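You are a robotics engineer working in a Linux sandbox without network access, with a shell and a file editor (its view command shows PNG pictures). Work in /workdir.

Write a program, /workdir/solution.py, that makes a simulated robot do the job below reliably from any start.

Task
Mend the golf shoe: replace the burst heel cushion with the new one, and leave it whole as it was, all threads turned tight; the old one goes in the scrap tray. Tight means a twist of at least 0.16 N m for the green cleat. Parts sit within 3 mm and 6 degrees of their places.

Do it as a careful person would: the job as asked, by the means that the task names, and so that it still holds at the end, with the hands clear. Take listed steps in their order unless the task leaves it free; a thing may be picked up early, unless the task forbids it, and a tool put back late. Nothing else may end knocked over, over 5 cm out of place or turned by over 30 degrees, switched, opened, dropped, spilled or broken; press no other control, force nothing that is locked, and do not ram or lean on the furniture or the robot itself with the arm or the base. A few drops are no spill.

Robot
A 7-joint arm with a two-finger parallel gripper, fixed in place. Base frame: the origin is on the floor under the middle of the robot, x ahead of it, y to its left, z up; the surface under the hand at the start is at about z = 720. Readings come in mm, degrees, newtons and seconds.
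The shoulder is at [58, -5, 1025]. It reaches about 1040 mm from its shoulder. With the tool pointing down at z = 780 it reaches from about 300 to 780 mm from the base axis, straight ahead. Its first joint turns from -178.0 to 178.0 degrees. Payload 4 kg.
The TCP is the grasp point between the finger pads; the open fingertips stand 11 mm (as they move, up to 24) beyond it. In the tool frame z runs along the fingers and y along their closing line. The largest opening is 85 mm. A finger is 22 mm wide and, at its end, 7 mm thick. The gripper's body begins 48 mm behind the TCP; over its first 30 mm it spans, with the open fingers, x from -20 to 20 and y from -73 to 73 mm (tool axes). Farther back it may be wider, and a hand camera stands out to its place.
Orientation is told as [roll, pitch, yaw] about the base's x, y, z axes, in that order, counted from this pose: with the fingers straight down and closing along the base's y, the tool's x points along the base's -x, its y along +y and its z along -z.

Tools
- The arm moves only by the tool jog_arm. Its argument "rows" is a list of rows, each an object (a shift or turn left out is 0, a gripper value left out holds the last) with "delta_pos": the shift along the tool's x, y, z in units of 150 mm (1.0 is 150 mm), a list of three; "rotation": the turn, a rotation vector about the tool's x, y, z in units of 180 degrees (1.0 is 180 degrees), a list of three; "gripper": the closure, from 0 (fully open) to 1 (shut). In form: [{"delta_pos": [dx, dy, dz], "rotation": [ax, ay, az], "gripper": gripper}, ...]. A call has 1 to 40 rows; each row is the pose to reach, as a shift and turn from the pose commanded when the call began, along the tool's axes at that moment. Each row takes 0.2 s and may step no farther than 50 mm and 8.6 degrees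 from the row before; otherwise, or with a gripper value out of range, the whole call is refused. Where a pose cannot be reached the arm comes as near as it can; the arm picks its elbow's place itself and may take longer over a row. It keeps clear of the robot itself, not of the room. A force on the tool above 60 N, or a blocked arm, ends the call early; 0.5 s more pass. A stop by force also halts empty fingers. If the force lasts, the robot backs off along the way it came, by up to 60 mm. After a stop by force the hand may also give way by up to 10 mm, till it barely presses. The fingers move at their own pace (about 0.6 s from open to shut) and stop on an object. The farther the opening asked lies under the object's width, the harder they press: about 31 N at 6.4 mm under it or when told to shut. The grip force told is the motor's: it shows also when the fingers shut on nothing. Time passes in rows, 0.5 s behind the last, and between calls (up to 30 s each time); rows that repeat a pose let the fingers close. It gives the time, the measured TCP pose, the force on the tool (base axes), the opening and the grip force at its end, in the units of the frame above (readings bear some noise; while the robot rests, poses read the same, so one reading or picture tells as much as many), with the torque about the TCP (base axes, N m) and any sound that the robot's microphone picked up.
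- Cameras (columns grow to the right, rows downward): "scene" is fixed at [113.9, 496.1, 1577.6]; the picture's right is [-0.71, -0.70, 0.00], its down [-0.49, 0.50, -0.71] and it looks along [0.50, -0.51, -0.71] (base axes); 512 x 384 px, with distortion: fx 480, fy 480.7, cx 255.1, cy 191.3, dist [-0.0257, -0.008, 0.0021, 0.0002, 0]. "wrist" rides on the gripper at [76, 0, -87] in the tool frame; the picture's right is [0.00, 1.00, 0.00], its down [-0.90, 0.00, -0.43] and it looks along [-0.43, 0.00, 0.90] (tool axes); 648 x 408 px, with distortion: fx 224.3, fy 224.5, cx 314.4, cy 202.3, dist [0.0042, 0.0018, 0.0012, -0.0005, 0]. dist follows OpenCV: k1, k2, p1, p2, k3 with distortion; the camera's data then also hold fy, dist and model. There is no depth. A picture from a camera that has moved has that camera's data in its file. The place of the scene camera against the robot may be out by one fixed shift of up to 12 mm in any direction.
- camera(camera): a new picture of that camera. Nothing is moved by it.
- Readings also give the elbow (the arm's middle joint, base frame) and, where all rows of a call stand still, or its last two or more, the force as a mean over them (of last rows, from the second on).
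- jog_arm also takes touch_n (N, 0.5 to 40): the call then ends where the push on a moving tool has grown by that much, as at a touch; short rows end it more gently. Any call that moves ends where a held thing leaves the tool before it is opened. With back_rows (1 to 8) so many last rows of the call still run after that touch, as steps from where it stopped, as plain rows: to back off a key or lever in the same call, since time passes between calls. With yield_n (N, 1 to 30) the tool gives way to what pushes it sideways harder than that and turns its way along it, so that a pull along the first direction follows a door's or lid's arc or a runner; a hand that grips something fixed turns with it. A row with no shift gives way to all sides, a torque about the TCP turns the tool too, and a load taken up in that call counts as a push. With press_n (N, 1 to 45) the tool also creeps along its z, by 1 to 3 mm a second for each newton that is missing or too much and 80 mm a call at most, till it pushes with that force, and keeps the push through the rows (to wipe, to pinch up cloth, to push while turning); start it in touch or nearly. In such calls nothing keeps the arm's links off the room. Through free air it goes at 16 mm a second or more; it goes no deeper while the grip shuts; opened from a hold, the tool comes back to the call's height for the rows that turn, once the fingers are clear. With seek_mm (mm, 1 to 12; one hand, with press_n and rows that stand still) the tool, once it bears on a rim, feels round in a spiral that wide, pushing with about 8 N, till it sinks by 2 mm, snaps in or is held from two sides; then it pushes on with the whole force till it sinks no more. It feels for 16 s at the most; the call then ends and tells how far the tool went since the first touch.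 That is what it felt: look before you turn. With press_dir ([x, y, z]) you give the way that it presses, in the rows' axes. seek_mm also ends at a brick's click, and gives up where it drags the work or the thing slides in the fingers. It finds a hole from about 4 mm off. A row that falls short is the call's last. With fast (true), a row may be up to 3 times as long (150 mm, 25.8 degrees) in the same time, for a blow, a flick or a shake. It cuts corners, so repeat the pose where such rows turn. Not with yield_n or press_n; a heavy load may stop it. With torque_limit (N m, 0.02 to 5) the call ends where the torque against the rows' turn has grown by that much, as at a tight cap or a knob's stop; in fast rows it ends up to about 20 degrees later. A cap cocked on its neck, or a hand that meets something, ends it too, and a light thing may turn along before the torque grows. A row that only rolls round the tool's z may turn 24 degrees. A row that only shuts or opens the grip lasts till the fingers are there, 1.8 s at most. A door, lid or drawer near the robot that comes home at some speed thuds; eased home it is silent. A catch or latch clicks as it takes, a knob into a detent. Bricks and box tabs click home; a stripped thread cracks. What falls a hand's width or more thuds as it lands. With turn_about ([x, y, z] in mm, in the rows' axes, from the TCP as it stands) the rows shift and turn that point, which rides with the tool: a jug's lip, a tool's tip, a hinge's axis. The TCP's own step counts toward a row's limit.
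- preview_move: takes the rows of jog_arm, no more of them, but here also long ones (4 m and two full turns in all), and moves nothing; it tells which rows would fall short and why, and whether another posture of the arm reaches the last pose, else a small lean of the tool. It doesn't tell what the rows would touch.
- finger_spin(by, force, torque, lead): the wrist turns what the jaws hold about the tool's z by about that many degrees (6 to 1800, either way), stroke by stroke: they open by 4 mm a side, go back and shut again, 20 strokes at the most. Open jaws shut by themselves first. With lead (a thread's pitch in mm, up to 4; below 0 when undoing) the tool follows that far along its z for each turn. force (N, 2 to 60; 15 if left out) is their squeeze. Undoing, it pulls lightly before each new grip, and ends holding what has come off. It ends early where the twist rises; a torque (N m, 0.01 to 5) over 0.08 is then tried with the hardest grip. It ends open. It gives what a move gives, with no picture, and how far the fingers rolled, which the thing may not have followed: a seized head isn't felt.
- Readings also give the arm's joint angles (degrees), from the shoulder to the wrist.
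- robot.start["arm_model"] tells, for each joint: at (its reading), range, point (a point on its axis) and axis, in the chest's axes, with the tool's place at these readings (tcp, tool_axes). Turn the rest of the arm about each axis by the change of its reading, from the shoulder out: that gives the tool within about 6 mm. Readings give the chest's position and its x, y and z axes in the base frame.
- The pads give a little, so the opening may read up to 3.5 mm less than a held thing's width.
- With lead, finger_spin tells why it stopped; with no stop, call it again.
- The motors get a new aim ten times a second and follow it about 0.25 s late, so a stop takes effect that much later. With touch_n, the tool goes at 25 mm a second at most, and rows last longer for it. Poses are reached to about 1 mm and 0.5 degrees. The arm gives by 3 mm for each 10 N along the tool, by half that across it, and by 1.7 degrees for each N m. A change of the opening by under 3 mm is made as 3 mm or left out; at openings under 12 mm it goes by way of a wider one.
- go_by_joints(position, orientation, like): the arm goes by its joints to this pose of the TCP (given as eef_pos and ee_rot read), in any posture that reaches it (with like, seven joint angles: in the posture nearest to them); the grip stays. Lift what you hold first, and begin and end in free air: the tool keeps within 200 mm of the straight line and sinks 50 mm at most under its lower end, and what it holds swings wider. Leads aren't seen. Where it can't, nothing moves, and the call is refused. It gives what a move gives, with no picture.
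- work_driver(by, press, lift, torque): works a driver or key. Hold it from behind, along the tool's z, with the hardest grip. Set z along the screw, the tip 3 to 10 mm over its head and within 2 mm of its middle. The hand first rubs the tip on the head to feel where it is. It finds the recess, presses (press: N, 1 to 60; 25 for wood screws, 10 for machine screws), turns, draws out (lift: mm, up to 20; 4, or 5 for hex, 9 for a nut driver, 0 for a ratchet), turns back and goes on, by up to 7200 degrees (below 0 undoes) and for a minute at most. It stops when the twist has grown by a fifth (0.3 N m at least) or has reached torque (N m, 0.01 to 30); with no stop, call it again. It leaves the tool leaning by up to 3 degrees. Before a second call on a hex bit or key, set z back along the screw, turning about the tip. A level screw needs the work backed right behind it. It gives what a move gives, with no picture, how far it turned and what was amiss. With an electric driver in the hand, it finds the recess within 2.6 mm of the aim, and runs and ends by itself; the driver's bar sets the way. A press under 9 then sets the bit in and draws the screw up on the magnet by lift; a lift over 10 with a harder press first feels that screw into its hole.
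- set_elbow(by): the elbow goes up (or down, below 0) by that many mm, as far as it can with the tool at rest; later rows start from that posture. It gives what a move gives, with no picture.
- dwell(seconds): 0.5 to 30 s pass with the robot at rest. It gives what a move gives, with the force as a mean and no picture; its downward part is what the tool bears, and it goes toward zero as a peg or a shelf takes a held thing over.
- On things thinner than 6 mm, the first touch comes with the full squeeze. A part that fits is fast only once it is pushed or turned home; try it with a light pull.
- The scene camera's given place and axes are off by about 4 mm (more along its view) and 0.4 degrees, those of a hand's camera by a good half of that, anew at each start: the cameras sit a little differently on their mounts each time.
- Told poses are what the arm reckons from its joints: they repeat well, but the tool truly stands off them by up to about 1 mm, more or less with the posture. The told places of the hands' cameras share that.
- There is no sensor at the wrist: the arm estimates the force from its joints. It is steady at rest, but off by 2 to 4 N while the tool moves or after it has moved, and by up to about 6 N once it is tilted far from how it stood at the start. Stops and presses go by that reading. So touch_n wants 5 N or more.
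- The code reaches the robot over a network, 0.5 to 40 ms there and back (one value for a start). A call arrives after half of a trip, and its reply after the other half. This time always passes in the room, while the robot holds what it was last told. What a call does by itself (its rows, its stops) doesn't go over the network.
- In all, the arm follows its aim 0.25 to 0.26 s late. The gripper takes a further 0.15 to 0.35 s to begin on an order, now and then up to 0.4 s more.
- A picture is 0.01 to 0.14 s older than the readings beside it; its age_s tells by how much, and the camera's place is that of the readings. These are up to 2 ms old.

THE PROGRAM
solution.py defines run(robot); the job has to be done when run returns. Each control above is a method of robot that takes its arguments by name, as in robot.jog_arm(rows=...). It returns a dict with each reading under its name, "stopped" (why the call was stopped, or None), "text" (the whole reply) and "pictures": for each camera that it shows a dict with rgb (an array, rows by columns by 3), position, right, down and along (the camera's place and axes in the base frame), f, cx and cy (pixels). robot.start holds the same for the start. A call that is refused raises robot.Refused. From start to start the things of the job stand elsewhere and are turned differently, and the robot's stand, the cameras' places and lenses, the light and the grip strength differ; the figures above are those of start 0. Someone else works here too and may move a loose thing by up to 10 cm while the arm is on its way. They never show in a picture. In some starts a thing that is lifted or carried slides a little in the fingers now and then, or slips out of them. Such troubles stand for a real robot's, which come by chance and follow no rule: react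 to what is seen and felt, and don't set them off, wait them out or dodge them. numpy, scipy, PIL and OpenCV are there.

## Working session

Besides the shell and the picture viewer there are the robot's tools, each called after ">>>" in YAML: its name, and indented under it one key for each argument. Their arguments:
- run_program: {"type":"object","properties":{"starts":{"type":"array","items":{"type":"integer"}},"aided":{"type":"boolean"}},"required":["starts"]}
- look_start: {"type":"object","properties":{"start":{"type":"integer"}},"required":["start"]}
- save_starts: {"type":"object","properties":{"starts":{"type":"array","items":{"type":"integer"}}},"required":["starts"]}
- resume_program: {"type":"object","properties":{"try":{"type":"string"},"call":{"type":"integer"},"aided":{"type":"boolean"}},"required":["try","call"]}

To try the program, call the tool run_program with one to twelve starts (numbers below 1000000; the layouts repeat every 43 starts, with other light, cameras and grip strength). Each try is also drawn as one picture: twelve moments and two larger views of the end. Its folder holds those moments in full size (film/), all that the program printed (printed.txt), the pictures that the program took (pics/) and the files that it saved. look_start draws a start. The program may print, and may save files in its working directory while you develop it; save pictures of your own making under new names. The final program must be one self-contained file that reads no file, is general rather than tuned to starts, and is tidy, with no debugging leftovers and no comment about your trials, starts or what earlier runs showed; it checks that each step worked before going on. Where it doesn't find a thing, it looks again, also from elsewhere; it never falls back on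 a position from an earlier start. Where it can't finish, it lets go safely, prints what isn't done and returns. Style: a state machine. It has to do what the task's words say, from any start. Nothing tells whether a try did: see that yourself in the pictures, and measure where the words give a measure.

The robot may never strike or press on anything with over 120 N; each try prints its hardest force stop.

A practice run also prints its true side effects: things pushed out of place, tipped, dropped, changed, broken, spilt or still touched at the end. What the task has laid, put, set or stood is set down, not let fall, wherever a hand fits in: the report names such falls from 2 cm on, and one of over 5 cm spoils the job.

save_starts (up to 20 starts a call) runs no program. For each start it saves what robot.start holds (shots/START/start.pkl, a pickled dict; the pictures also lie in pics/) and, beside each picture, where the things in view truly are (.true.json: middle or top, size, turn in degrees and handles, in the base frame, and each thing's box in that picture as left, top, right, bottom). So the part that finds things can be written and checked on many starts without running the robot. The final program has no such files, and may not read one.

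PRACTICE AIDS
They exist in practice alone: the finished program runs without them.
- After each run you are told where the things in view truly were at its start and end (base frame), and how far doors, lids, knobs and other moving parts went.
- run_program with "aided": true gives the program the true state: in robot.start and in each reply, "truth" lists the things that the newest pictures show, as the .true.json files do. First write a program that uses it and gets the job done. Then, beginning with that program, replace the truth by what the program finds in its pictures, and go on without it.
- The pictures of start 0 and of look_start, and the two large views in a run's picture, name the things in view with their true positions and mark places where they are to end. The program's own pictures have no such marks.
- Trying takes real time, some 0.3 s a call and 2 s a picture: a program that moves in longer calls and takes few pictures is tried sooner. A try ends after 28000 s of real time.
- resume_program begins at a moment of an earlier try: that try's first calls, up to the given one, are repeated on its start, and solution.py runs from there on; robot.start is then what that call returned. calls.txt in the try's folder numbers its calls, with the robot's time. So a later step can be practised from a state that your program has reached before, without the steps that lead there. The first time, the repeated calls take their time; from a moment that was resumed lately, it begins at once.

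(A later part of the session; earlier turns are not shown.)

View /tmp/a.png

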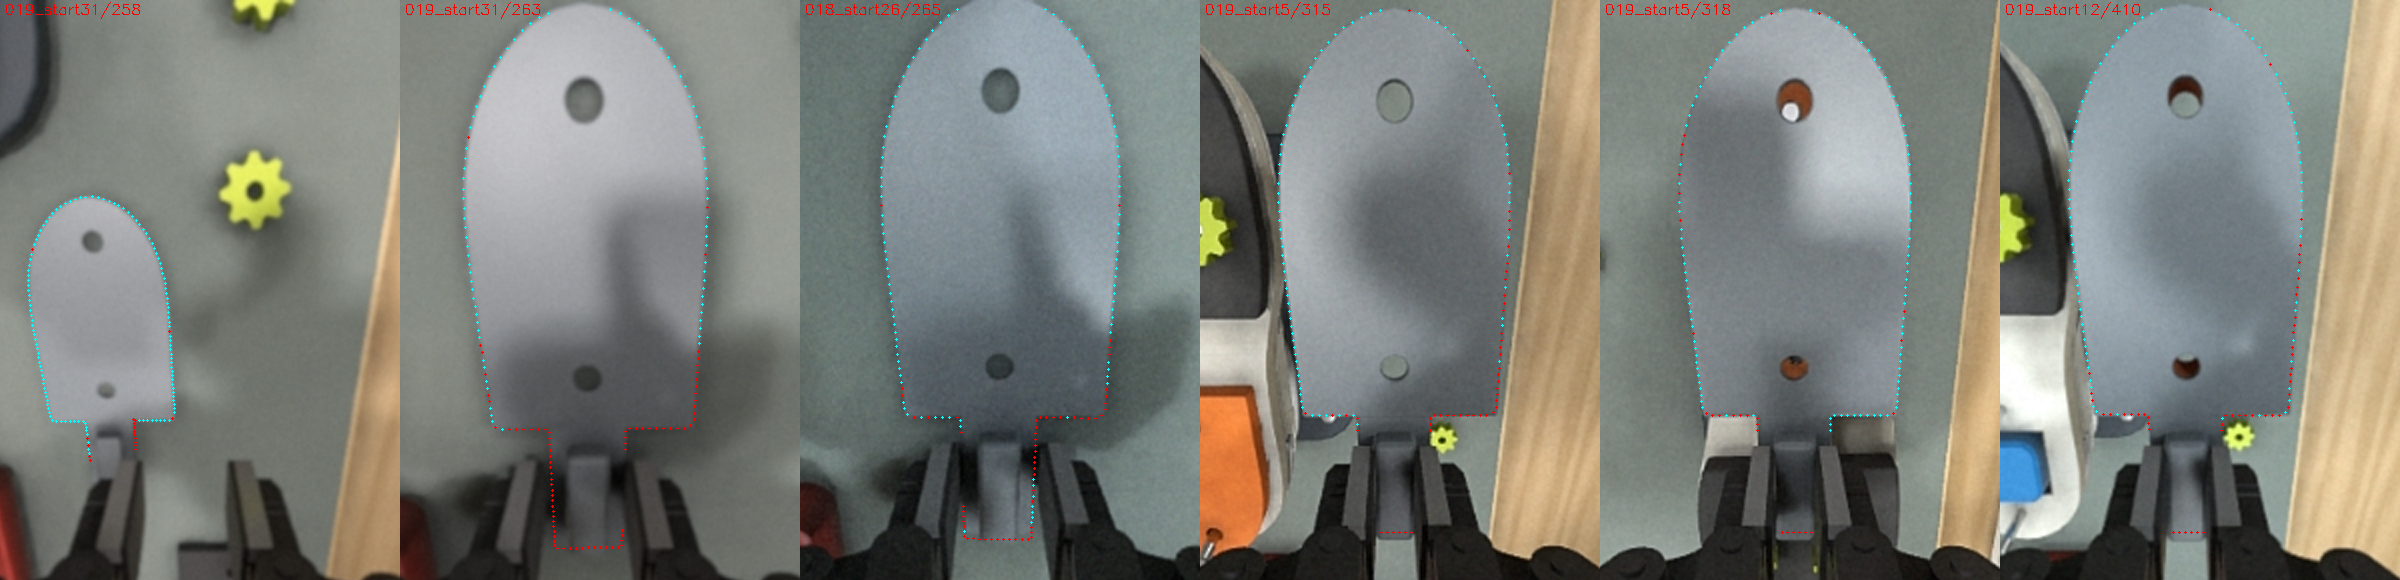

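```bash
cd /workdir; wc -l src/*; cat src/a_base.py src/b_vision.py
```

```text
  104 src/a_base.py
  236 src/b_vision.py
  202 src/c_shapes.py
  145 src/d_arm.py
  215 src/e_bench.py
  167 src/f_worker.py
  325 src/g_job.py
 1394 total
"""Replace the burst heel cushion of a golf shoe.

The job is a state machine (class Job).  Things are located with the wrist camera, by
fitting their outlines to the edges in its pictures.  Units are mm, degrees and newtons.
A pose is a 4 x 4 matrix.  The shoe's frame lies on the heel seat midway between the two
studs, with x toward the toe; a part's frame lies in the middle of its underside.
"""
import contextlib
import itertools
import math
from collections import Counter, namedtuple
from dataclasses import dataclass
from typing import Callable

import cv2
import numpy as np
from scipy.interpolate import PchipInterpolator
from scipy.optimize import least_squares
from scipy.spatial.transform import Rotation


class Trouble(Exception):
    """A step cannot be finished."""


class Blocked(Exception):
    """The arm has met something, or could not reach its pose."""


class Lost(Exception):
    """The thing that was held has left the fingers."""


# ---------------------------------------------------------------- poses

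def pose(position=(0, 0, 0), yaw=0.0):
    """An upright frame at this position, turned by yaw."""
    return twist([*position, 0, 0, yaw])


def twist(step):
    """The pose given by a shift and a rotation vector."""
    frame = np.eye(4)
    frame[:3, :3] = Rotation.from_rotvec(step[3:], degrees=True).as_matrix()
    frame[:3, 3] = step[:3]
    return frame


def untwist(frame):
    return np.r_[frame[:3, 3], Rotation.from_matrix(frame[:3, :3]).as_rotvec(degrees=True)]


def inverse(frame):
    return np.linalg.inv(frame)


def apply(frame, points):
    return np.asarray(points, float) @ frame[:3, :3].T + frame[:3, 3]


def raised(frame, height):
    return pose((0, 0, height)) @ frame


def wrap(angle, period=360.0):
    return (angle + period / 2) % period - period / 2


def heading(frame):
    """The direction of a frame's x axis, seen from above."""
    return math.degrees(math.atan2(frame[1, 0], frame[0, 0]))


def slant(frame):
    """The angle between a frame's z axis and the vertical."""
    return math.degrees(math.acos(min(1.0, abs(frame[2, 2]))))


def level(frame):
    """The upright frame with the same place and heading."""
    return pose(frame[:3, 3], heading(frame))


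def apart(first, second):
    """The distance between two frames, seen from above."""
    return float(np.linalg.norm(first[:2, 3] - second[:2, 3]))


DOWN = np.diag([-1.0, 1.0, -1.0, 1.0])


def hand_pose(position, yaw, lean=0.0):
    """The tool pointing down; a positive lean moves the wrist toward the camera's side."""
    return pose(position, yaw) @ DOWN @ twist([0, 0, 0, 0, -lean, 0])


def hand_yaw(tool):
    return math.degrees(math.atan2(-tool[0, 1], tool[1, 1]))


def fingertip(width):
    """How far the fingertips stand beyond the TCP at this opening."""
    return math.sqrt(57.15 ** 2 - max(width / 2 - 5, 0) ** 2) - 32.3


# ---------------------------------------------------------------- outlines

class Outline:
    """Edge points of a thing with their outward normals.

    `tones` are colour weights under which the inside is the brighter side.  Where a wall
    of height `drops` faces the camera, its foot is the edge that is seen.
    """

    def __init__(self, points, normals, tones, drops):
        self.points, self.normals, self.tones, self.drops = points, normals, tones, drops

    @classmethod
    def of(cls, corners, z, tone, drop=0.0, step=2.0, closed=True):
        """The edges along a counter-clockwise polygon at height z."""
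        corners = np.asarray(corners, float)
        ends = np.roll(corners, -1, axis=0) if closed else corners[1:]
        points, normals = [], []
        for start, end in zip(corners, ends):
            side = end - start
            length = np.linalg.norm(side)
            count = max(1, round(length / step))
            points += [(*(start + side * (i + 0.5) / count), z) for i in range(count)]
            normals += [(side[1] / length, -side[0] / length, 0.0)] * count
        count = len(points)
        return cls(np.array(points), np.array(normals), np.tile(tone, (count, 1)), np.full(count, drop))

    def __add__(self, other):
        return Outline(*(np.concatenate(pair) for pair in zip(self.fields(), other.fields())))

    def fields(self):
        return self.points, self.normals, self.tones, self.drops

    def moved(self, frame):
        return Outline(apply(frame, self.points), self.normals @ frame[:3, :3].T, self.tones, self.drops)

    def where(self, keep):
        return Outline(*(field[keep] for field in self.fields()))


def arc(centre, radius, start=0.0, end=360.0, count=17):
    angles = np.radians(np.linspace(start, end, count))
    return np.c_[np.cos(angles), np.sin(angles)] * radius + centre


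def hole(centre, radius):
    return arc(centre, radius)[:0:-1]


def rounded_box(length, width, radius):
    x, y = length / 2 - radius, width / 2 - radius
    centres = [(x, y), (-x, y), (-x, -y), (x, -y)]
    return np.vstack([arc(centre, radius, 90 * i, 90 * i + 90, 6) for i, centre in enumerate(centres)])


def curve(knots, step=2.0):
    """A smooth line through the knots."""
    knots = np.asarray(knots, float)
    run = np.r_[0, np.cumsum(np.linalg.norm(np.diff(knots, axis=0), axis=1))]
    return PchipInterpolator(run, knots)(np.linspace(0, run[-1], round(run[-1] / step) + 1))


# ---------------------------------------------------------------- pictures

class View:
    """A picture and the pose of its camera; for the wrist camera also the hand's state."""

    def __init__(self, picture, camera, tool=None, width=None):
        self.rgb = cv2.GaussianBlur(picture["rgb"].astype(np.float32), (0, 0), 0.6)
        self.rgb *= 120.0 / max(float(self.rgb[:len(self.rgb) * 2 // 3].mean()), 1.0)
        self.lens = np.array([[picture["f"], 0, picture["cx"]],
                              [0, picture.get("fy", picture["f"]), picture["cy"]], [0, 0, 1.0]])
        self.dist = np.array(picture.get("dist", [0] * 5), float)
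        self.camera, self.tool, self.width = camera, tool, width

    def project(self, local):
        """Pixels of points given in the camera's frame."""
        x, y = np.moveaxis(np.clip(local[..., :2] / np.maximum(local[..., 2:], 1.0), -2, 2), -1, 0)
        k1, k2, p1, p2, k3 = self.dist
        r = x * x + y * y
        gain = 1 + r * (k1 + r * (k2 + r * k3))
        bent = np.stack([x * gain + 2 * p1 * x * y + p2 * (r + 2 * x * x),
                         y * gain + p1 * (r + 2 * y * y) + 2 * p2 * x * y], axis=-1)
        return bent * np.diag(self.lens)[:2] + self.lens[:2, 2]

    def pixels(self, points):
        return self.project(apply(inverse(self.camera), points))

    def on_level(self, pixels, z):
        """Where the rays through these pixels meet the level z."""
        flat = cv2.undistortPoints(np.reshape(pixels, (-1, 1, 2)).astype(float), self.lens, self.dist)[:, 0]
        rays = np.c_[flat, np.ones(len(flat))] @ self.camera[:3, :3].T
        eye = self.camera[:3, 3]
        return eye + rays * ((z - eye[2]) / np.minimum(rays[:, 2:], -0.05))

    def sample(self, pixels):
        pixels = pixels.astype(np.float32)
        return cv2.remap(self.rgb, pixels[..., 0], pixels[..., 1], cv2.INTER_CUBIC, borderMode=cv2.BORDER_REPLICATE)

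    def sees(self, points):
        """Which points are in the picture and not behind the hand."""
        pixels = self.pixels(points)
        seen = np.all((pixels > 4) & (pixels < np.array(self.rgb.shape[1::-1]) - 5), axis=-1)
        if self.tool is None:
            return seen
        eye = apply(inverse(self.tool), self.camera[:3, 3])
        rays = apply(inverse(self.tool), points) - eye
        rays[np.abs(rays) < 1e-6] = 1e-6
        half, tip = self.width / 2, fingertip(self.width)
        front = eye + rays * ((20 - eye[0]) / np.minimum(rays[..., :1], -1e-6))
        y, z = np.abs(front[..., 1]), front[..., 2]
        seen &= z > -50.5
        seen &= (y < 0.7 * half - 1) | (z > tip - 56)
        seen &= (y < 0.8 * half + 4) | (z > tip - 42 - 0.62 * np.maximum(y - 0.8 * half - 18, 0))
        for inner, outer, end in ((half - 1, half + 9, tip + 1), (half + 6, half + 18, tip - 5)):
            for side in (-1, 1):
                box = np.array([[-12, side * inner, tip - 45], [12, side * outer, end]])
                low, high = (box[0] - eye) / rays, (box[1] - eye) / rays
                enter, leave = np.minimum(low, high).max(axis=-1), np.maximum(low, high).min(axis=-1)
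                seen &= (enter > leave) | (enter > 1)
        return seen

    def plan(self, frame, half, cell):
        """The picture laid flat on the frame's plane, and which of its cells are seen."""
        ticks = np.arange(-half, half + 1) * cell
        x, y = np.meshgrid(ticks, ticks)
        points = apply(frame, np.dstack([x, y, np.zeros_like(x)]))
        return self.sample(self.pixels(points)), self.sees(points)

    def blobs(self, test, least=6):
        """The middles (pixels) and areas of the patches whose colour passes the test."""
        mask = test(*np.moveaxis(self.rgb + 8, -1, 0)).astype(np.uint8)
        _, _, stats, middles = cv2.connectedComponentsWithStats(mask)
        areas = stats[1:, cv2.CC_STAT_AREA]
        return middles[1:][areas >= least], areas[areas >= least]


Fit = namedtuple("Fit", "pose support seen")


def find_edges(view, outline, frame, reach):
    """Look across the outline, lying at this pose, for the picture's edges.

    Gives the points that are in view, their normals in the picture, the edge's pixels and
    the edge's contrast.
    """
    eye = apply(inverse(frame), view.camera[:3, 3])
    points = outline.points.copy()
    points[:, 2] -= outline.drops * (np.sum((eye - points) * outline.normals, axis=1) > 0)
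    keep = view.sees(apply(frame, points))
    points, normals, tones = points[keep], outline.normals[keep], outline.tones[keep]
    if not len(points):
        return points, np.zeros((0, 2)), np.zeros((0, 2)), np.zeros(0)
    pixels = view.pixels(apply(frame, points))
    along = view.pixels(apply(frame, points + 0.1 * np.cross(normals, [0, 0, 1]))) - pixels
    across = along[:, ::-1] * [1, -1] / (np.linalg.norm(along, axis=1, keepdims=True) + 1e-9)
    outward = view.pixels(apply(frame, points + 0.1 * normals)) - pixels
    across *= np.sign(np.sum(across * outward, axis=1, keepdims=True))
    steps = np.arange(-reach - 1.5, reach + 1.6, 0.5)
    colours = view.sample(pixels[:, None] + steps[:, None] * across[:, None])
    profile = np.einsum("nsc,nc->ns", colours, tones)
    fall = profile[:, :-4] - profile[:, 4:]
    middle = fall[:, 1:-1]
    peaks = (middle >= fall[:, :-2]) & (middle >= fall[:, 2:]) & (middle > 0)
    merit = peaks * np.sqrt(np.maximum(middle, 0)) * np.exp(-0.5 * (steps[3:-3] / reach) ** 2)
    rows, best = np.arange(len(points)), merit.argmax(axis=1) + 1
    before, peak, after = fall[rows, best - 1], fall[rows, best], fall[rows, best + 1]
    offset = steps[best + 2] + 0.25 * np.clip((after - before) / np.maximum(2 * peak - before - after, 1e-6), -1, 1)
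    return points, across, pixels + offset[:, None] * across, peak * (merit.max(axis=1) > 0)


def adjust(outline, views, place, spread, reaches=(4, 3, 2, 2, 1.5)):
    """Fit the parameters of `place`, which gives the outline's pose in each view.

    `spread` says how far each parameter may stand from zero.  Gives the parameters, the
    share of the outline in view that lies on edges, and the share that is in view.
    """
    spread = np.asarray(spread, float)
    values = np.zeros(len(spread))
    for reach in reaches:
        edges = [find_edges(view, outline, frame, reach) for view, frame in zip(views, place(values))]
        contrast = np.concatenate([edge[3] for edge in edges])
        if len(contrast) < 12:
            return values, 0.0, 0.0

        def misses(trial):
            return np.concatenate([np.sum((view.pixels(apply(frame, points)) - pixels) * across, axis=1)
                                   for view, frame, (points, across, pixels, _) in zip(views, place(trial), edges)])

        miss = misses(values)
        slopes = np.array([(misses(values + 0.01 * unit) - miss) / 0.01 for unit in np.eye(len(values))]).T
        change = np.zeros(len(values))
        for scale in (reach / 2, reach / 3, reach / 4):
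            weights = np.clip(contrast / 14, 0, 1) ** 2 / (1 + ((miss + slopes @ change) / scale) ** 2)
            weighted = slopes.T * weights
            change = -np.linalg.solve(weighted @ slopes + np.diag(spread ** -2), weighted @ miss + values / spread ** 2)
        values = values + change
    on_edge = (np.abs(miss + slopes @ change) < 0.8) & (contrast > 5)
    return values, float(on_edge.mean()), len(contrast) / len(outline.points) / len(views)


def refine(outline, views, frame, spread, **options):
    """Fit a thing's pose, starting from `frame`; `spread` is per axis of shift and turn."""
    values, support, seen = adjust(outline, views, lambda step: [frame @ twist(step)] * len(views),
                                   np.maximum(spread, 1e-3), **options)
    return Fit(frame @ twist(values), support, seen)


def search(outline, view, frame, radius, yaws, cell, count=3):
    """The poses around `frame`, in its plane, at which the outline matches the picture best."""
    top = np.median(outline.points[:, 2])
    outline = outline.where(np.abs(outline.points[:, 2] - top) < 1.5)
    size = int(np.linalg.norm(outline.points[:, :2], axis=1).max() / cell) + 2
    span = int(radius / cell) + 1
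    colours, seen = view.plan(frame @ pose((0, 0, top)), span + size, cell)
    tone = cv2.GaussianBlur(colours @ outline.tones[0].astype(np.float32), (0, 0), 0.9)
    slope = -np.dstack([cv2.Sobel(tone, cv2.CV_32F, 1, 0), cv2.Sobel(tone, cv2.CV_32F, 0, 1)]) / 8
    slope *= (seen / (np.linalg.norm(slope, axis=2) + 4))[..., None].astype(np.float32)
    scores = []
    for yaw in yaws:
        turned = outline.moved(pose(yaw=yaw))
        columns, rows = (np.rint(turned.points[:, :2] / cell).astype(int) + size).T
        stencil = np.zeros((2 * size + 1, 2 * size + 1, 2), np.float32)
        np.add.at(stencil, (rows, columns), turned.normals[:, :2])
        scores.append(cv2.matchTemplate(slope, stencil, cv2.TM_CCORR))
    score, turn = np.max(scores, axis=0), np.argmax(scores, axis=0)
    found = []
    for _ in range(count):
        row, column = np.unravel_index(score.argmax(), score.shape)
        if score[row, column] <= 0:
            break
        found.append(frame @ pose(((column - span) * cell, (row - span) * cell, 0), yaws[turn[row, column]]))
        cv2.circle(score, (int(column), int(row)), max(2, size // 3), 0, -1)
    return found
```

```bash
cd /workdir; cat src/c_shapes.py src/d_arm.py
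```

```text
# ---------------------------------------------------------------- the shoe and its parts

GREEN, BLUE, RED, BROWN = (0, 1, -0.8), (-1, 0, 1), (1, -1, 0), (0.8, 0, -1)
LIGHT, DARK, STEEL = (0.33, 0.33, 0.33), (-0.8, -0.2, 0), (0, -1.2, 1.3)

STUDS = [(-31.0, 0.0), (31.0, 0.0)]
STUD_TIP = 33.5
CLEAT_SEATS = np.array([(-31, 0, 25), (31, 0, 25), (115.05, -20.9, 14.4), (115.05, 17.1, 14.4), (157.1, -1.8, 14.4)])
POCKET_FLOOR = -5.0
BOARD_LEVEL = -131.0

HEEL_EDGE = curve([(44, 29.6), (30, 29.1), (15, 28.6), (0, 28.1), (-12, 27.2), (-21.9, 25.4), (-30.9, 21.8),
                   (-38.9, 15.9), (-44.1, 9), (-46.4, 0), (-44.1, -9), (-38.9, -15.9), (-30.9, -21.8),
                   (-21.9, -25.5), (-12, -27.2), (0, -27.6), (15, -27.2), (30, -26.7), (44, -26.3)])
SEAT_EDGE = curve([(76, 39.1), (60, 37.2), (45, 36.1), (30, 35.3), (15, 34.8), (0, 34.3), (-12, 33.5), (-22.2, 31.7),
                   (-32.3, 27.6), (-41.4, 20.3), (-47.3, 11.1), (-49.6, 0), (-47.3, -11.1), (-41.4, -20.3),
                   (-32.3, -27.6), (-22.2, -31.7), (-12, -33.3), (0, -33.5), (15, -32.9), (30, -32.2), (45, -32.2),
                   (60.3, -33.6), (76.5, -37.3)])
LAYER = np.vstack([HEEL_EDGE, [(45.6, -24.7), (45.6, 28)]])
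SHANK = np.vstack([LAYER[:-1], [(45.6, -10.7), (89, -10.7), (89, 10.7), (45.6, 10.7)], LAYER[-1:]])
TOOTH = [(8.6, -2.9, 0), (12.2, -1.5, 0), (12.2, 1.5, 0), (8.6, 2.9, 0)]
GEAR = np.vstack([apply(pose(yaw=45 * i), TOOTH)[:, :2] for i in range(8)])


def heel_rim(z, tone, drop=0.0):
    return Outline.of(HEEL_EDGE, z, tone, drop, closed=False)


def breast(z, tone, drop=0.0):
    """The front edge of a heel layer, on either side of the plate's tongue."""
    return (Outline.of([(45.6, -25), (45.6, -14)], z, tone, drop, step=1, closed=False)
            + Outline.of([(45.6, 14), (45.6, 27)], z, tone, drop, step=1, closed=False))


def stud_holes(z, tone):
    return Outline.of(hole(STUDS[0], 3.5), z, tone) + Outline.of(hole(STUDS[1], 3.5), z, tone)


def is_green(r, g, b):
    return (g > 1.4 * b) & (g > r)


def is_blue(r, g, b):
    return (b > 1.4 * r) & (b > 1.1 * g)


def is_brown(r, g, b):
    return (r > 1.45 * b) & (g > 1.2 * b) & (r > g)


def is_red(r, g, b):
    return r > 1.4 * g


def is_orange(r, g, b):
    return (r > 1.3 * g) & (g > 1.25 * b)


def is_grey(r, g, b):
    return (r + g + b > 270) & (b < 1.6 * r) & (r < 1.1 * b)


def is_dark(r, g, b):
    return (r + g + b < 310) & (b < 1.5 * r) & (r < 1.25 * b)


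@dataclass
class Kind:
    """What a sort of thing looks like and how it is gripped."""
    outline: Outline
    colour: Callable            # the test that its top passes
    period: float               # it looks the same after this turn
    height: float
    span: tuple                 # it fills a capsule: (from x, to x, radius)
    width: float = 0.0          # the opening read while it is held
    opening: float = 70.0       # the opening to approach it with
    grip_x: float = 0.0
    tips: float = 3.0           # the fingertips' height over its underside
    turns: tuple = (180, 0)     # the hand's yaws against it that can hold it
    play: tuple = (3, 1, 2, 0.7, 4, 3)      # how far it may shift and turn in the fingers
    rest: float = 0.0           # how far over its place it comes to rest when it is put on
    doubt: float = 2.0          # by how much its height may be misjudged in pictures
    proof: float = 0.55         # the share of its outline that has to lie on edges for a match
    held: Outline = None        # its outline in the hand, where that differs

    @property
    def size(self):
        return np.linalg.norm(self.outline.points[:, :2], axis=1).max()


def cushion_kind(tone, colour):
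    return Kind(Outline.of(rounded_box(36, 34, 7.5), 14, tone, drop=11, step=1.5), colour, 180, 16, (0, 0, 22),
                width=32.4, opening=46, tips=7, turns=(0, 90, 180, 270), play=(3, 0.1, 0.7, 0.1, 1, 0.1), doubt=5.5)


CLEAT = Kind(Outline.of(GEAR, 12, GREEN, step=1.5) + Outline.of(hole((0, 0), 3), 12, GREEN), is_green, 45, 12,
             (0, 0, 13), width=22.8, opening=36, tips=2.5, turns=tuple(range(0, 360, 45)),
             play=(3, 0.1, 0.15, 0.1, 1, 10), rest=2.5, doubt=5.5)
HEEL = Kind(heel_rim(25, DARK, 10) + breast(25, DARK, 10), is_dark, 360, 25, (-18, 65, 30), width=57.2, grip_x=10,
            held=heel_rim(25, DARK) + stud_holes(25, LIGHT) + breast(0, BROWN) + breast(14, BLUE))
WEDGE = Kind(Outline.of(LAYER, 14, BROWN, 14), is_orange, 360, 14, (-18, 22, 30), width=57.2, grip_x=10)
TREAD = Kind(Outline.of(LAYER, 8, DARK, 8), is_dark, 360, 8, (-18, 22, 30), width=55, grip_x=10, tips=3.5,
             proof=0.66)
# The plate is held by the rib on its tongue; its x points away from there, so that the camera sees it.
PLATE = Kind(Outline.of(-SHANK, 3, STEEL, 3), is_grey, 360, 3, (-65, 18, 30), width=11.5, opening=24, grip_x=-64,
             tips=5, turns=(180,))
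NEW_CUSHION = cushion_kind(BLUE, is_blue)
OLD_CUSHION = cushion_kind(BROWN, is_brown)
TRAY = Kind(Outline.of(rounded_box(110, 90, 9), 24, RED, drop=22, step=3), is_red, 180, 24, (-14, 14, 52))
TRAY_FLOOR = 4.0

WAIST = (Outline.of(SEAT_EDGE, 0, LIGHT, closed=False)
         + Outline.of([(80.4, 33), (80.4, 14)], 14.4, DARK, 14.4, closed=False)
         + Outline.of([(80.4, -14), (80.4, -33)], 14.4, DARK, 14.4, closed=False))


# How a thing may lie: on a known level, upright on any level, or also aslant.
LEVEL, UPRIGHT, ASLANT = (4, 4, 0, 0, 0, 6), (4, 4, 8, 0, 0, 6), (4, 4, 8, 8, 8, 6)


def spot(kind, views, around, radius, spread=LEVEL, taken=()):
    """The best match for a thing near the pose `around`, or None.

    Matches at the poses in `taken` belong to other things.
    """
    view = views[-1]
    pixel = np.linalg.norm(around[:3, 3] - view.camera[:3, 3]) / view.lens[0, 0]
    cell = max(kind.size / 20, 0.6 * pixel)
    yaws = np.arange(0, kind.period, math.degrees(1.3 * cell / kind.size))
    starts = [around] + search(kind.outline, view, level(around), radius, yaws, cell, len(taken) + (3 if radius < 100 else 9))
    if kind.period == 180:
        starts += [start @ pose(yaw=90) for start in starts]
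    reaches = (max(2 * cell / pixel, spread[2], 4), 4, 3, 2, 2, 1.5)
    fits = [refine(kind.outline, views, start, spread, reaches=reaches) for start in starts]
    others = view.pixels(np.reshape([frame[:3, 3] for frame in taken], (-1, 3)))
    fits = [fit for fit in fits if fit.support > kind.proof and fit.seen > 0.5 and has_colour(kind, view, fit.pose)
            and np.all(np.linalg.norm(others - view.pixels(fit.pose[:3, 3]), axis=1) * pixel > kind.size)]
    return max(fits, key=lambda fit: fit.support * fit.seen ** 0.5, default=None)


def has_colour(kind, view, frame):
    inside = apply(frame, kind.outline.points * [0.8, 0.8, 1])
    inside = inside[view.sees(inside)]
    return len(inside) > 0 and kind.colour(*(view.sample(view.pixels(inside)[None])[0] + 8).T).mean() > 0.4


def find_cleat_pattern(view, seat_level):
    """The shoe's pose from the pattern of its five cleats, or None."""
    pixels, areas = view.blobs(is_green)
    pixels = pixels[np.argsort(-areas)[:20]]
    if len(pixels) < 4:
        return None
    height = seat_level + 28
    spots = view.on_level(pixels, height) @ [1, 1j, 0]
    model = CLEAT_SEATS @ [1, 1j, 0]
    best, least = None, 6.0
    for (i, j), (first, second) in itertools.product([(0, 4), (1, 4), (0, 2)], itertools.permutations(spots, 2)):
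        turn = (second - first) / (model[j] - model[i])
        if not 0.8 < abs(turn) < 1.25:
            continue
        origin = first - turn * model[i]
        miss = np.minimum(np.abs((origin + turn * model)[:, None] - spots).min(axis=1), 15).mean()
        if miss < least:
            best, least = (origin, turn), miss
    if best is None:
        return None
    origin, turn = best
    eye = view.camera[:3, 3]
    place = eye + (np.array([origin.real, origin.imag, height]) - eye) / abs(turn)
    return pose(place - [0, 0, 28], np.angle(turn, deg=True))


def sight_cleats(view, shoe, radius):
    """The pose of each cleat that is seen near its seat, by the seat's number."""
    found = {}
    for number, position in enumerate(CLEAT_SEATS):
        seat = shoe @ pose(position)
        if view.sees(apply(seat, CLEAT.outline.points)).mean() > 0.9:
            fit = spot(CLEAT, [view], seat, radius)
            if fit and fit.support > 0.65:
                found[number] = fit.pose
    return found


def bundle(views, sightings, shoe, spread):
    """The camera's offset on its mount and the shoe's pose that explain all sightings.

    `spread` holds the offset's likely size.  Also gives the typical miss in pixels.
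    """
    tops = CLEAT_SEATS + [0, 0, CLEAT.height]
    seen = [(view, tops[number], view.pixels(apply(frame, [0, 0, CLEAT.height])))
            for view, found in zip(views, sightings) for number, frame in found.items()]

    def misses(values):
        placed = shoe @ pose(values[6:9], values[9])
        return np.concatenate([view.project(apply(inverse(view.camera @ twist(values[:6])) @ placed, top)) - pixel
                               for view, top, pixel in seen] + [0.3 * values / spread])

    values = least_squares(misses, np.zeros(10), loss="soft_l1", f_scale=0.3).x
    return twist(values[:6]), shoe @ pose(values[6:9], values[9]), float(np.median(np.abs(misses(values)[:-10])))


# ---------------------------------------------------------------- the arm

def camera_pose(picture):
    frame = pose(picture["position"])
    frame[:3, :3] = Rotation.from_matrix(np.c_[picture["right"], picture["down"], picture["along"]]).as_matrix()
    return frame


def hand_spheres(tool, width):
    """Spheres (x, y, z, radius) that hold the hand, its cameras and the wrist at this pose and opening."""
    half, tip = width / 2, fingertip(width)
    sided = [(6, half + 3.5, tip - 6, 6), (-6, half + 3.5, tip - 6, 6), (0, half + 8, tip - 26, 12),
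             (0, half + 14, tip - 48, 17), (0, 38 + 0.3 * half, -60, 22), (55, 25, -165, 30)]
    middle = [(0, 0, -95, 42), (76, 0, -98, 28), (-52, 0, -95, 32)] + [(0, 0, z, 46) for z in range(-135, -320, -40)]
    spheres = np.array(sided + [(x, -y, z, r) for x, y, z, r in sided] + middle)
    return np.c_[apply(tool, spheres[:, :3]), spheres[:, 3]]


class Arm:
    """Moves the robot in base coordinates and keeps its latest readings."""

    def __init__(self, robot):
        self.robot = robot
        self.read(robot.start)
        self.aim = self.tool
        self.mount = inverse(self.tool) @ camera_pose(robot.start["pictures"]["wrist"])
        model = robot.start["arm_model"]
        points = np.array(model["point"])
        self.shoulder = np.array(robot.start["chest position"]) + [*points[0, :2], points[1, 2]]
        self.upper_arm = np.linalg.norm(points[3] - points[1])
        self.forearm = np.linalg.norm(points[5] - points[3])
        self.hand_length = np.linalg.norm(model["tcp"] - points[5])

    def read(self, reply):
        self.tool = pose(reply["eef_pos"])
        self.tool[:3, :3] = Rotation.from_euler("xyz", reply["ee_rot"], degrees=True).as_matrix() @ DOWN[:3, :3]
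        self.width, self.squeeze = reply["width"], reply["gripper_force"]
        self.force = np.array(reply["wrist_force"], float)
        self.joints = reply["joint angles"]
        return reply

    def look(self):
        picture = self.robot.camera(camera="wrist")["pictures"]["wrist"]
        return View(picture, self.tool @ self.mount, self.tool, self.width)

    def middle_yaw(self, position):
        """The hand's yaw at which the last joint stands in the middle of its range."""
        x, y = position[:2] - self.shoulder[:2]
        return math.degrees(math.atan2(y, x)) + 180

    def roll(self, tool):
        """About where the last joint stands at this pose."""
        return wrap(hand_yaw(tool) - self.middle_yaw(tool[:3, 3]))

    def slack(self, tool):
        """How far the wrist could move out from this pose before the elbow is straight or the wrist fully bent."""
        wrist = apply(tool, [0, 0, -self.hand_length]) - self.shoulder
        span = np.linalg.norm(wrist)
        fold = math.acos(min((self.forearm ** 2 + span ** 2 - self.upper_arm ** 2) / (2 * self.forearm * span), 1))
        slope = math.asin(wrist[2] / span) - fold
        forearm = np.r_[math.cos(slope) * wrist[:2] / np.linalg.norm(wrist[:2]), math.sin(slope)]
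        bend = math.acos(np.clip(forearm @ tool[:3, 2], -1, 1))
        return min(self.upper_arm + self.forearm - span, self.hand_length * (math.radians(108) - bend))

    def within_reach(self, tool):
        """This pose or, if it lies too far out, the same with the wrist leaning in just enough."""
        axis = np.cross(tool[:3, 3] - self.shoulder, [0, 0, 1])
        step = twist([0, 0, 0, *(0.8 * axis / np.linalg.norm(axis))])[:3, :3]
        leaning = tool.copy()
        for _ in range(60):
            if self.slack(leaning) > 5:
                break
            leaning[:3, :3] = step @ leaning[:3, :3]
        return leaning

    def turn_to(self, goal):
        """The change of yaw that leads to this pose within the last joint's range."""
        turn = wrap(hand_yaw(goal) - hand_yaw(self.aim))
        swing = self.middle_yaw(goal[:3, 3]) - self.middle_yaw(self.aim[:3, 3])
        return min((turn, turn - 360, turn + 360),
                   key=lambda option: abs(self.joints[6] + option - swing) - 10 * (option == turn))

    def path(self, goal, pace):
        turn = self.turn_to(goal)
        shift = goal[:3, 3] - self.aim[:3, 3]
        tilt = untwist(inverse(pose(yaw=turn) @ self.aim) @ goal)[3:]
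        count = max(1, math.ceil(np.linalg.norm(shift) / pace), math.ceil((abs(turn) + np.linalg.norm(tilt)) / 6.5))
        poses = []
        for share in np.arange(1, count + 1) / count:
            frame = pose(yaw=turn * share) @ self.aim @ twist([0, 0, 0, *(tilt * share)])
            frame[:3, 3] = self.aim[:3, 3] + shift * share
            poses.append(self.within_reach(frame))
        return poses

    def follow(self, poses, opening=None, **options):
        """Go through these poses.  Gives why the arm stopped short, or None."""
        for first in range(0, len(poses), 20):
            part = poses[first:first + 20]
            steps = [untwist(inverse(self.aim) @ frame) for frame in part]
            rows = [{"delta_pos": (step[:3] / 150).tolist(), "rotation": (step[3:] / 180).tolist()} for step in steps]
            if opening is not None:
                rows[0]["gripper"] = 1 - opening / 85
            reply = self.read(self.robot.jog_arm(rows=rows, **options))
            if reply["stopped"] or "out of reach" in reply["text"]:
                self.aim = self.tool
                return reply["stopped"] or "out of reach"
            self.aim = part[-1]
        miss = untwist(inverse(self.aim) @ self.tool)
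        self.aim = self.tool if np.abs(miss).max() > 3 else self.aim @ twist(miss / 3)
        return None

    def move(self, goal, pace=45.0, opening=None, **options):
        """Go straight to a pose, by `pace` mm a row.  Gives why the arm stopped short, or None."""
        return self.follow(self.path(self.within_reach(goal), pace), opening, **options)

    def grip(self, opening):
        self.read(self.robot.jog_arm(rows=[{"gripper": 1 - opening / 85}]))

    def seek(self):
        """Press lightly along the fingers and feel round for a hole."""
        self.read(self.robot.jog_arm(rows=[{"delta_pos": [0, 0, 0]}] * 2, press_n=10, seek_mm=3))
        self.aim = self.tool

    def slide(self, shift):
        """Shift the tool sideways while it presses lightly down."""
        turn = self.aim[:3, :3].T
        rows = [{"delta_pos": (turn @ shift * share / 150).tolist()} for share in np.linspace(0, 1, 16)]
        self.read(self.robot.jog_arm(rows=rows, press_n=7, press_dir=(turn @ [0, 0, -1]).tolist()))
        self.aim = self.tool

    def swing(self, goal):
        """Go to a pose in free air by the joints, with the elbow up."""
        like = [self.middle_yaw(goal[:3, 3]) - 180, 30, 0, 70, 0, 80, self.roll(goal)]
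        angles = Rotation.from_matrix(goal[:3, :3] @ DOWN[:3, :3]).as_euler("xyz", degrees=True)
        reply = self.read(self.robot.go_by_joints(position=goal[:3, 3].tolist(), orientation=angles.tolist(),
                                                  like=[float(angle) for angle in like]))
        self.aim = self.tool
        return reply["stopped"]

    def spin(self, **options):
        reply = self.read(self.robot.finger_spin(**options))
        self.aim = self.tool
        return reply
```

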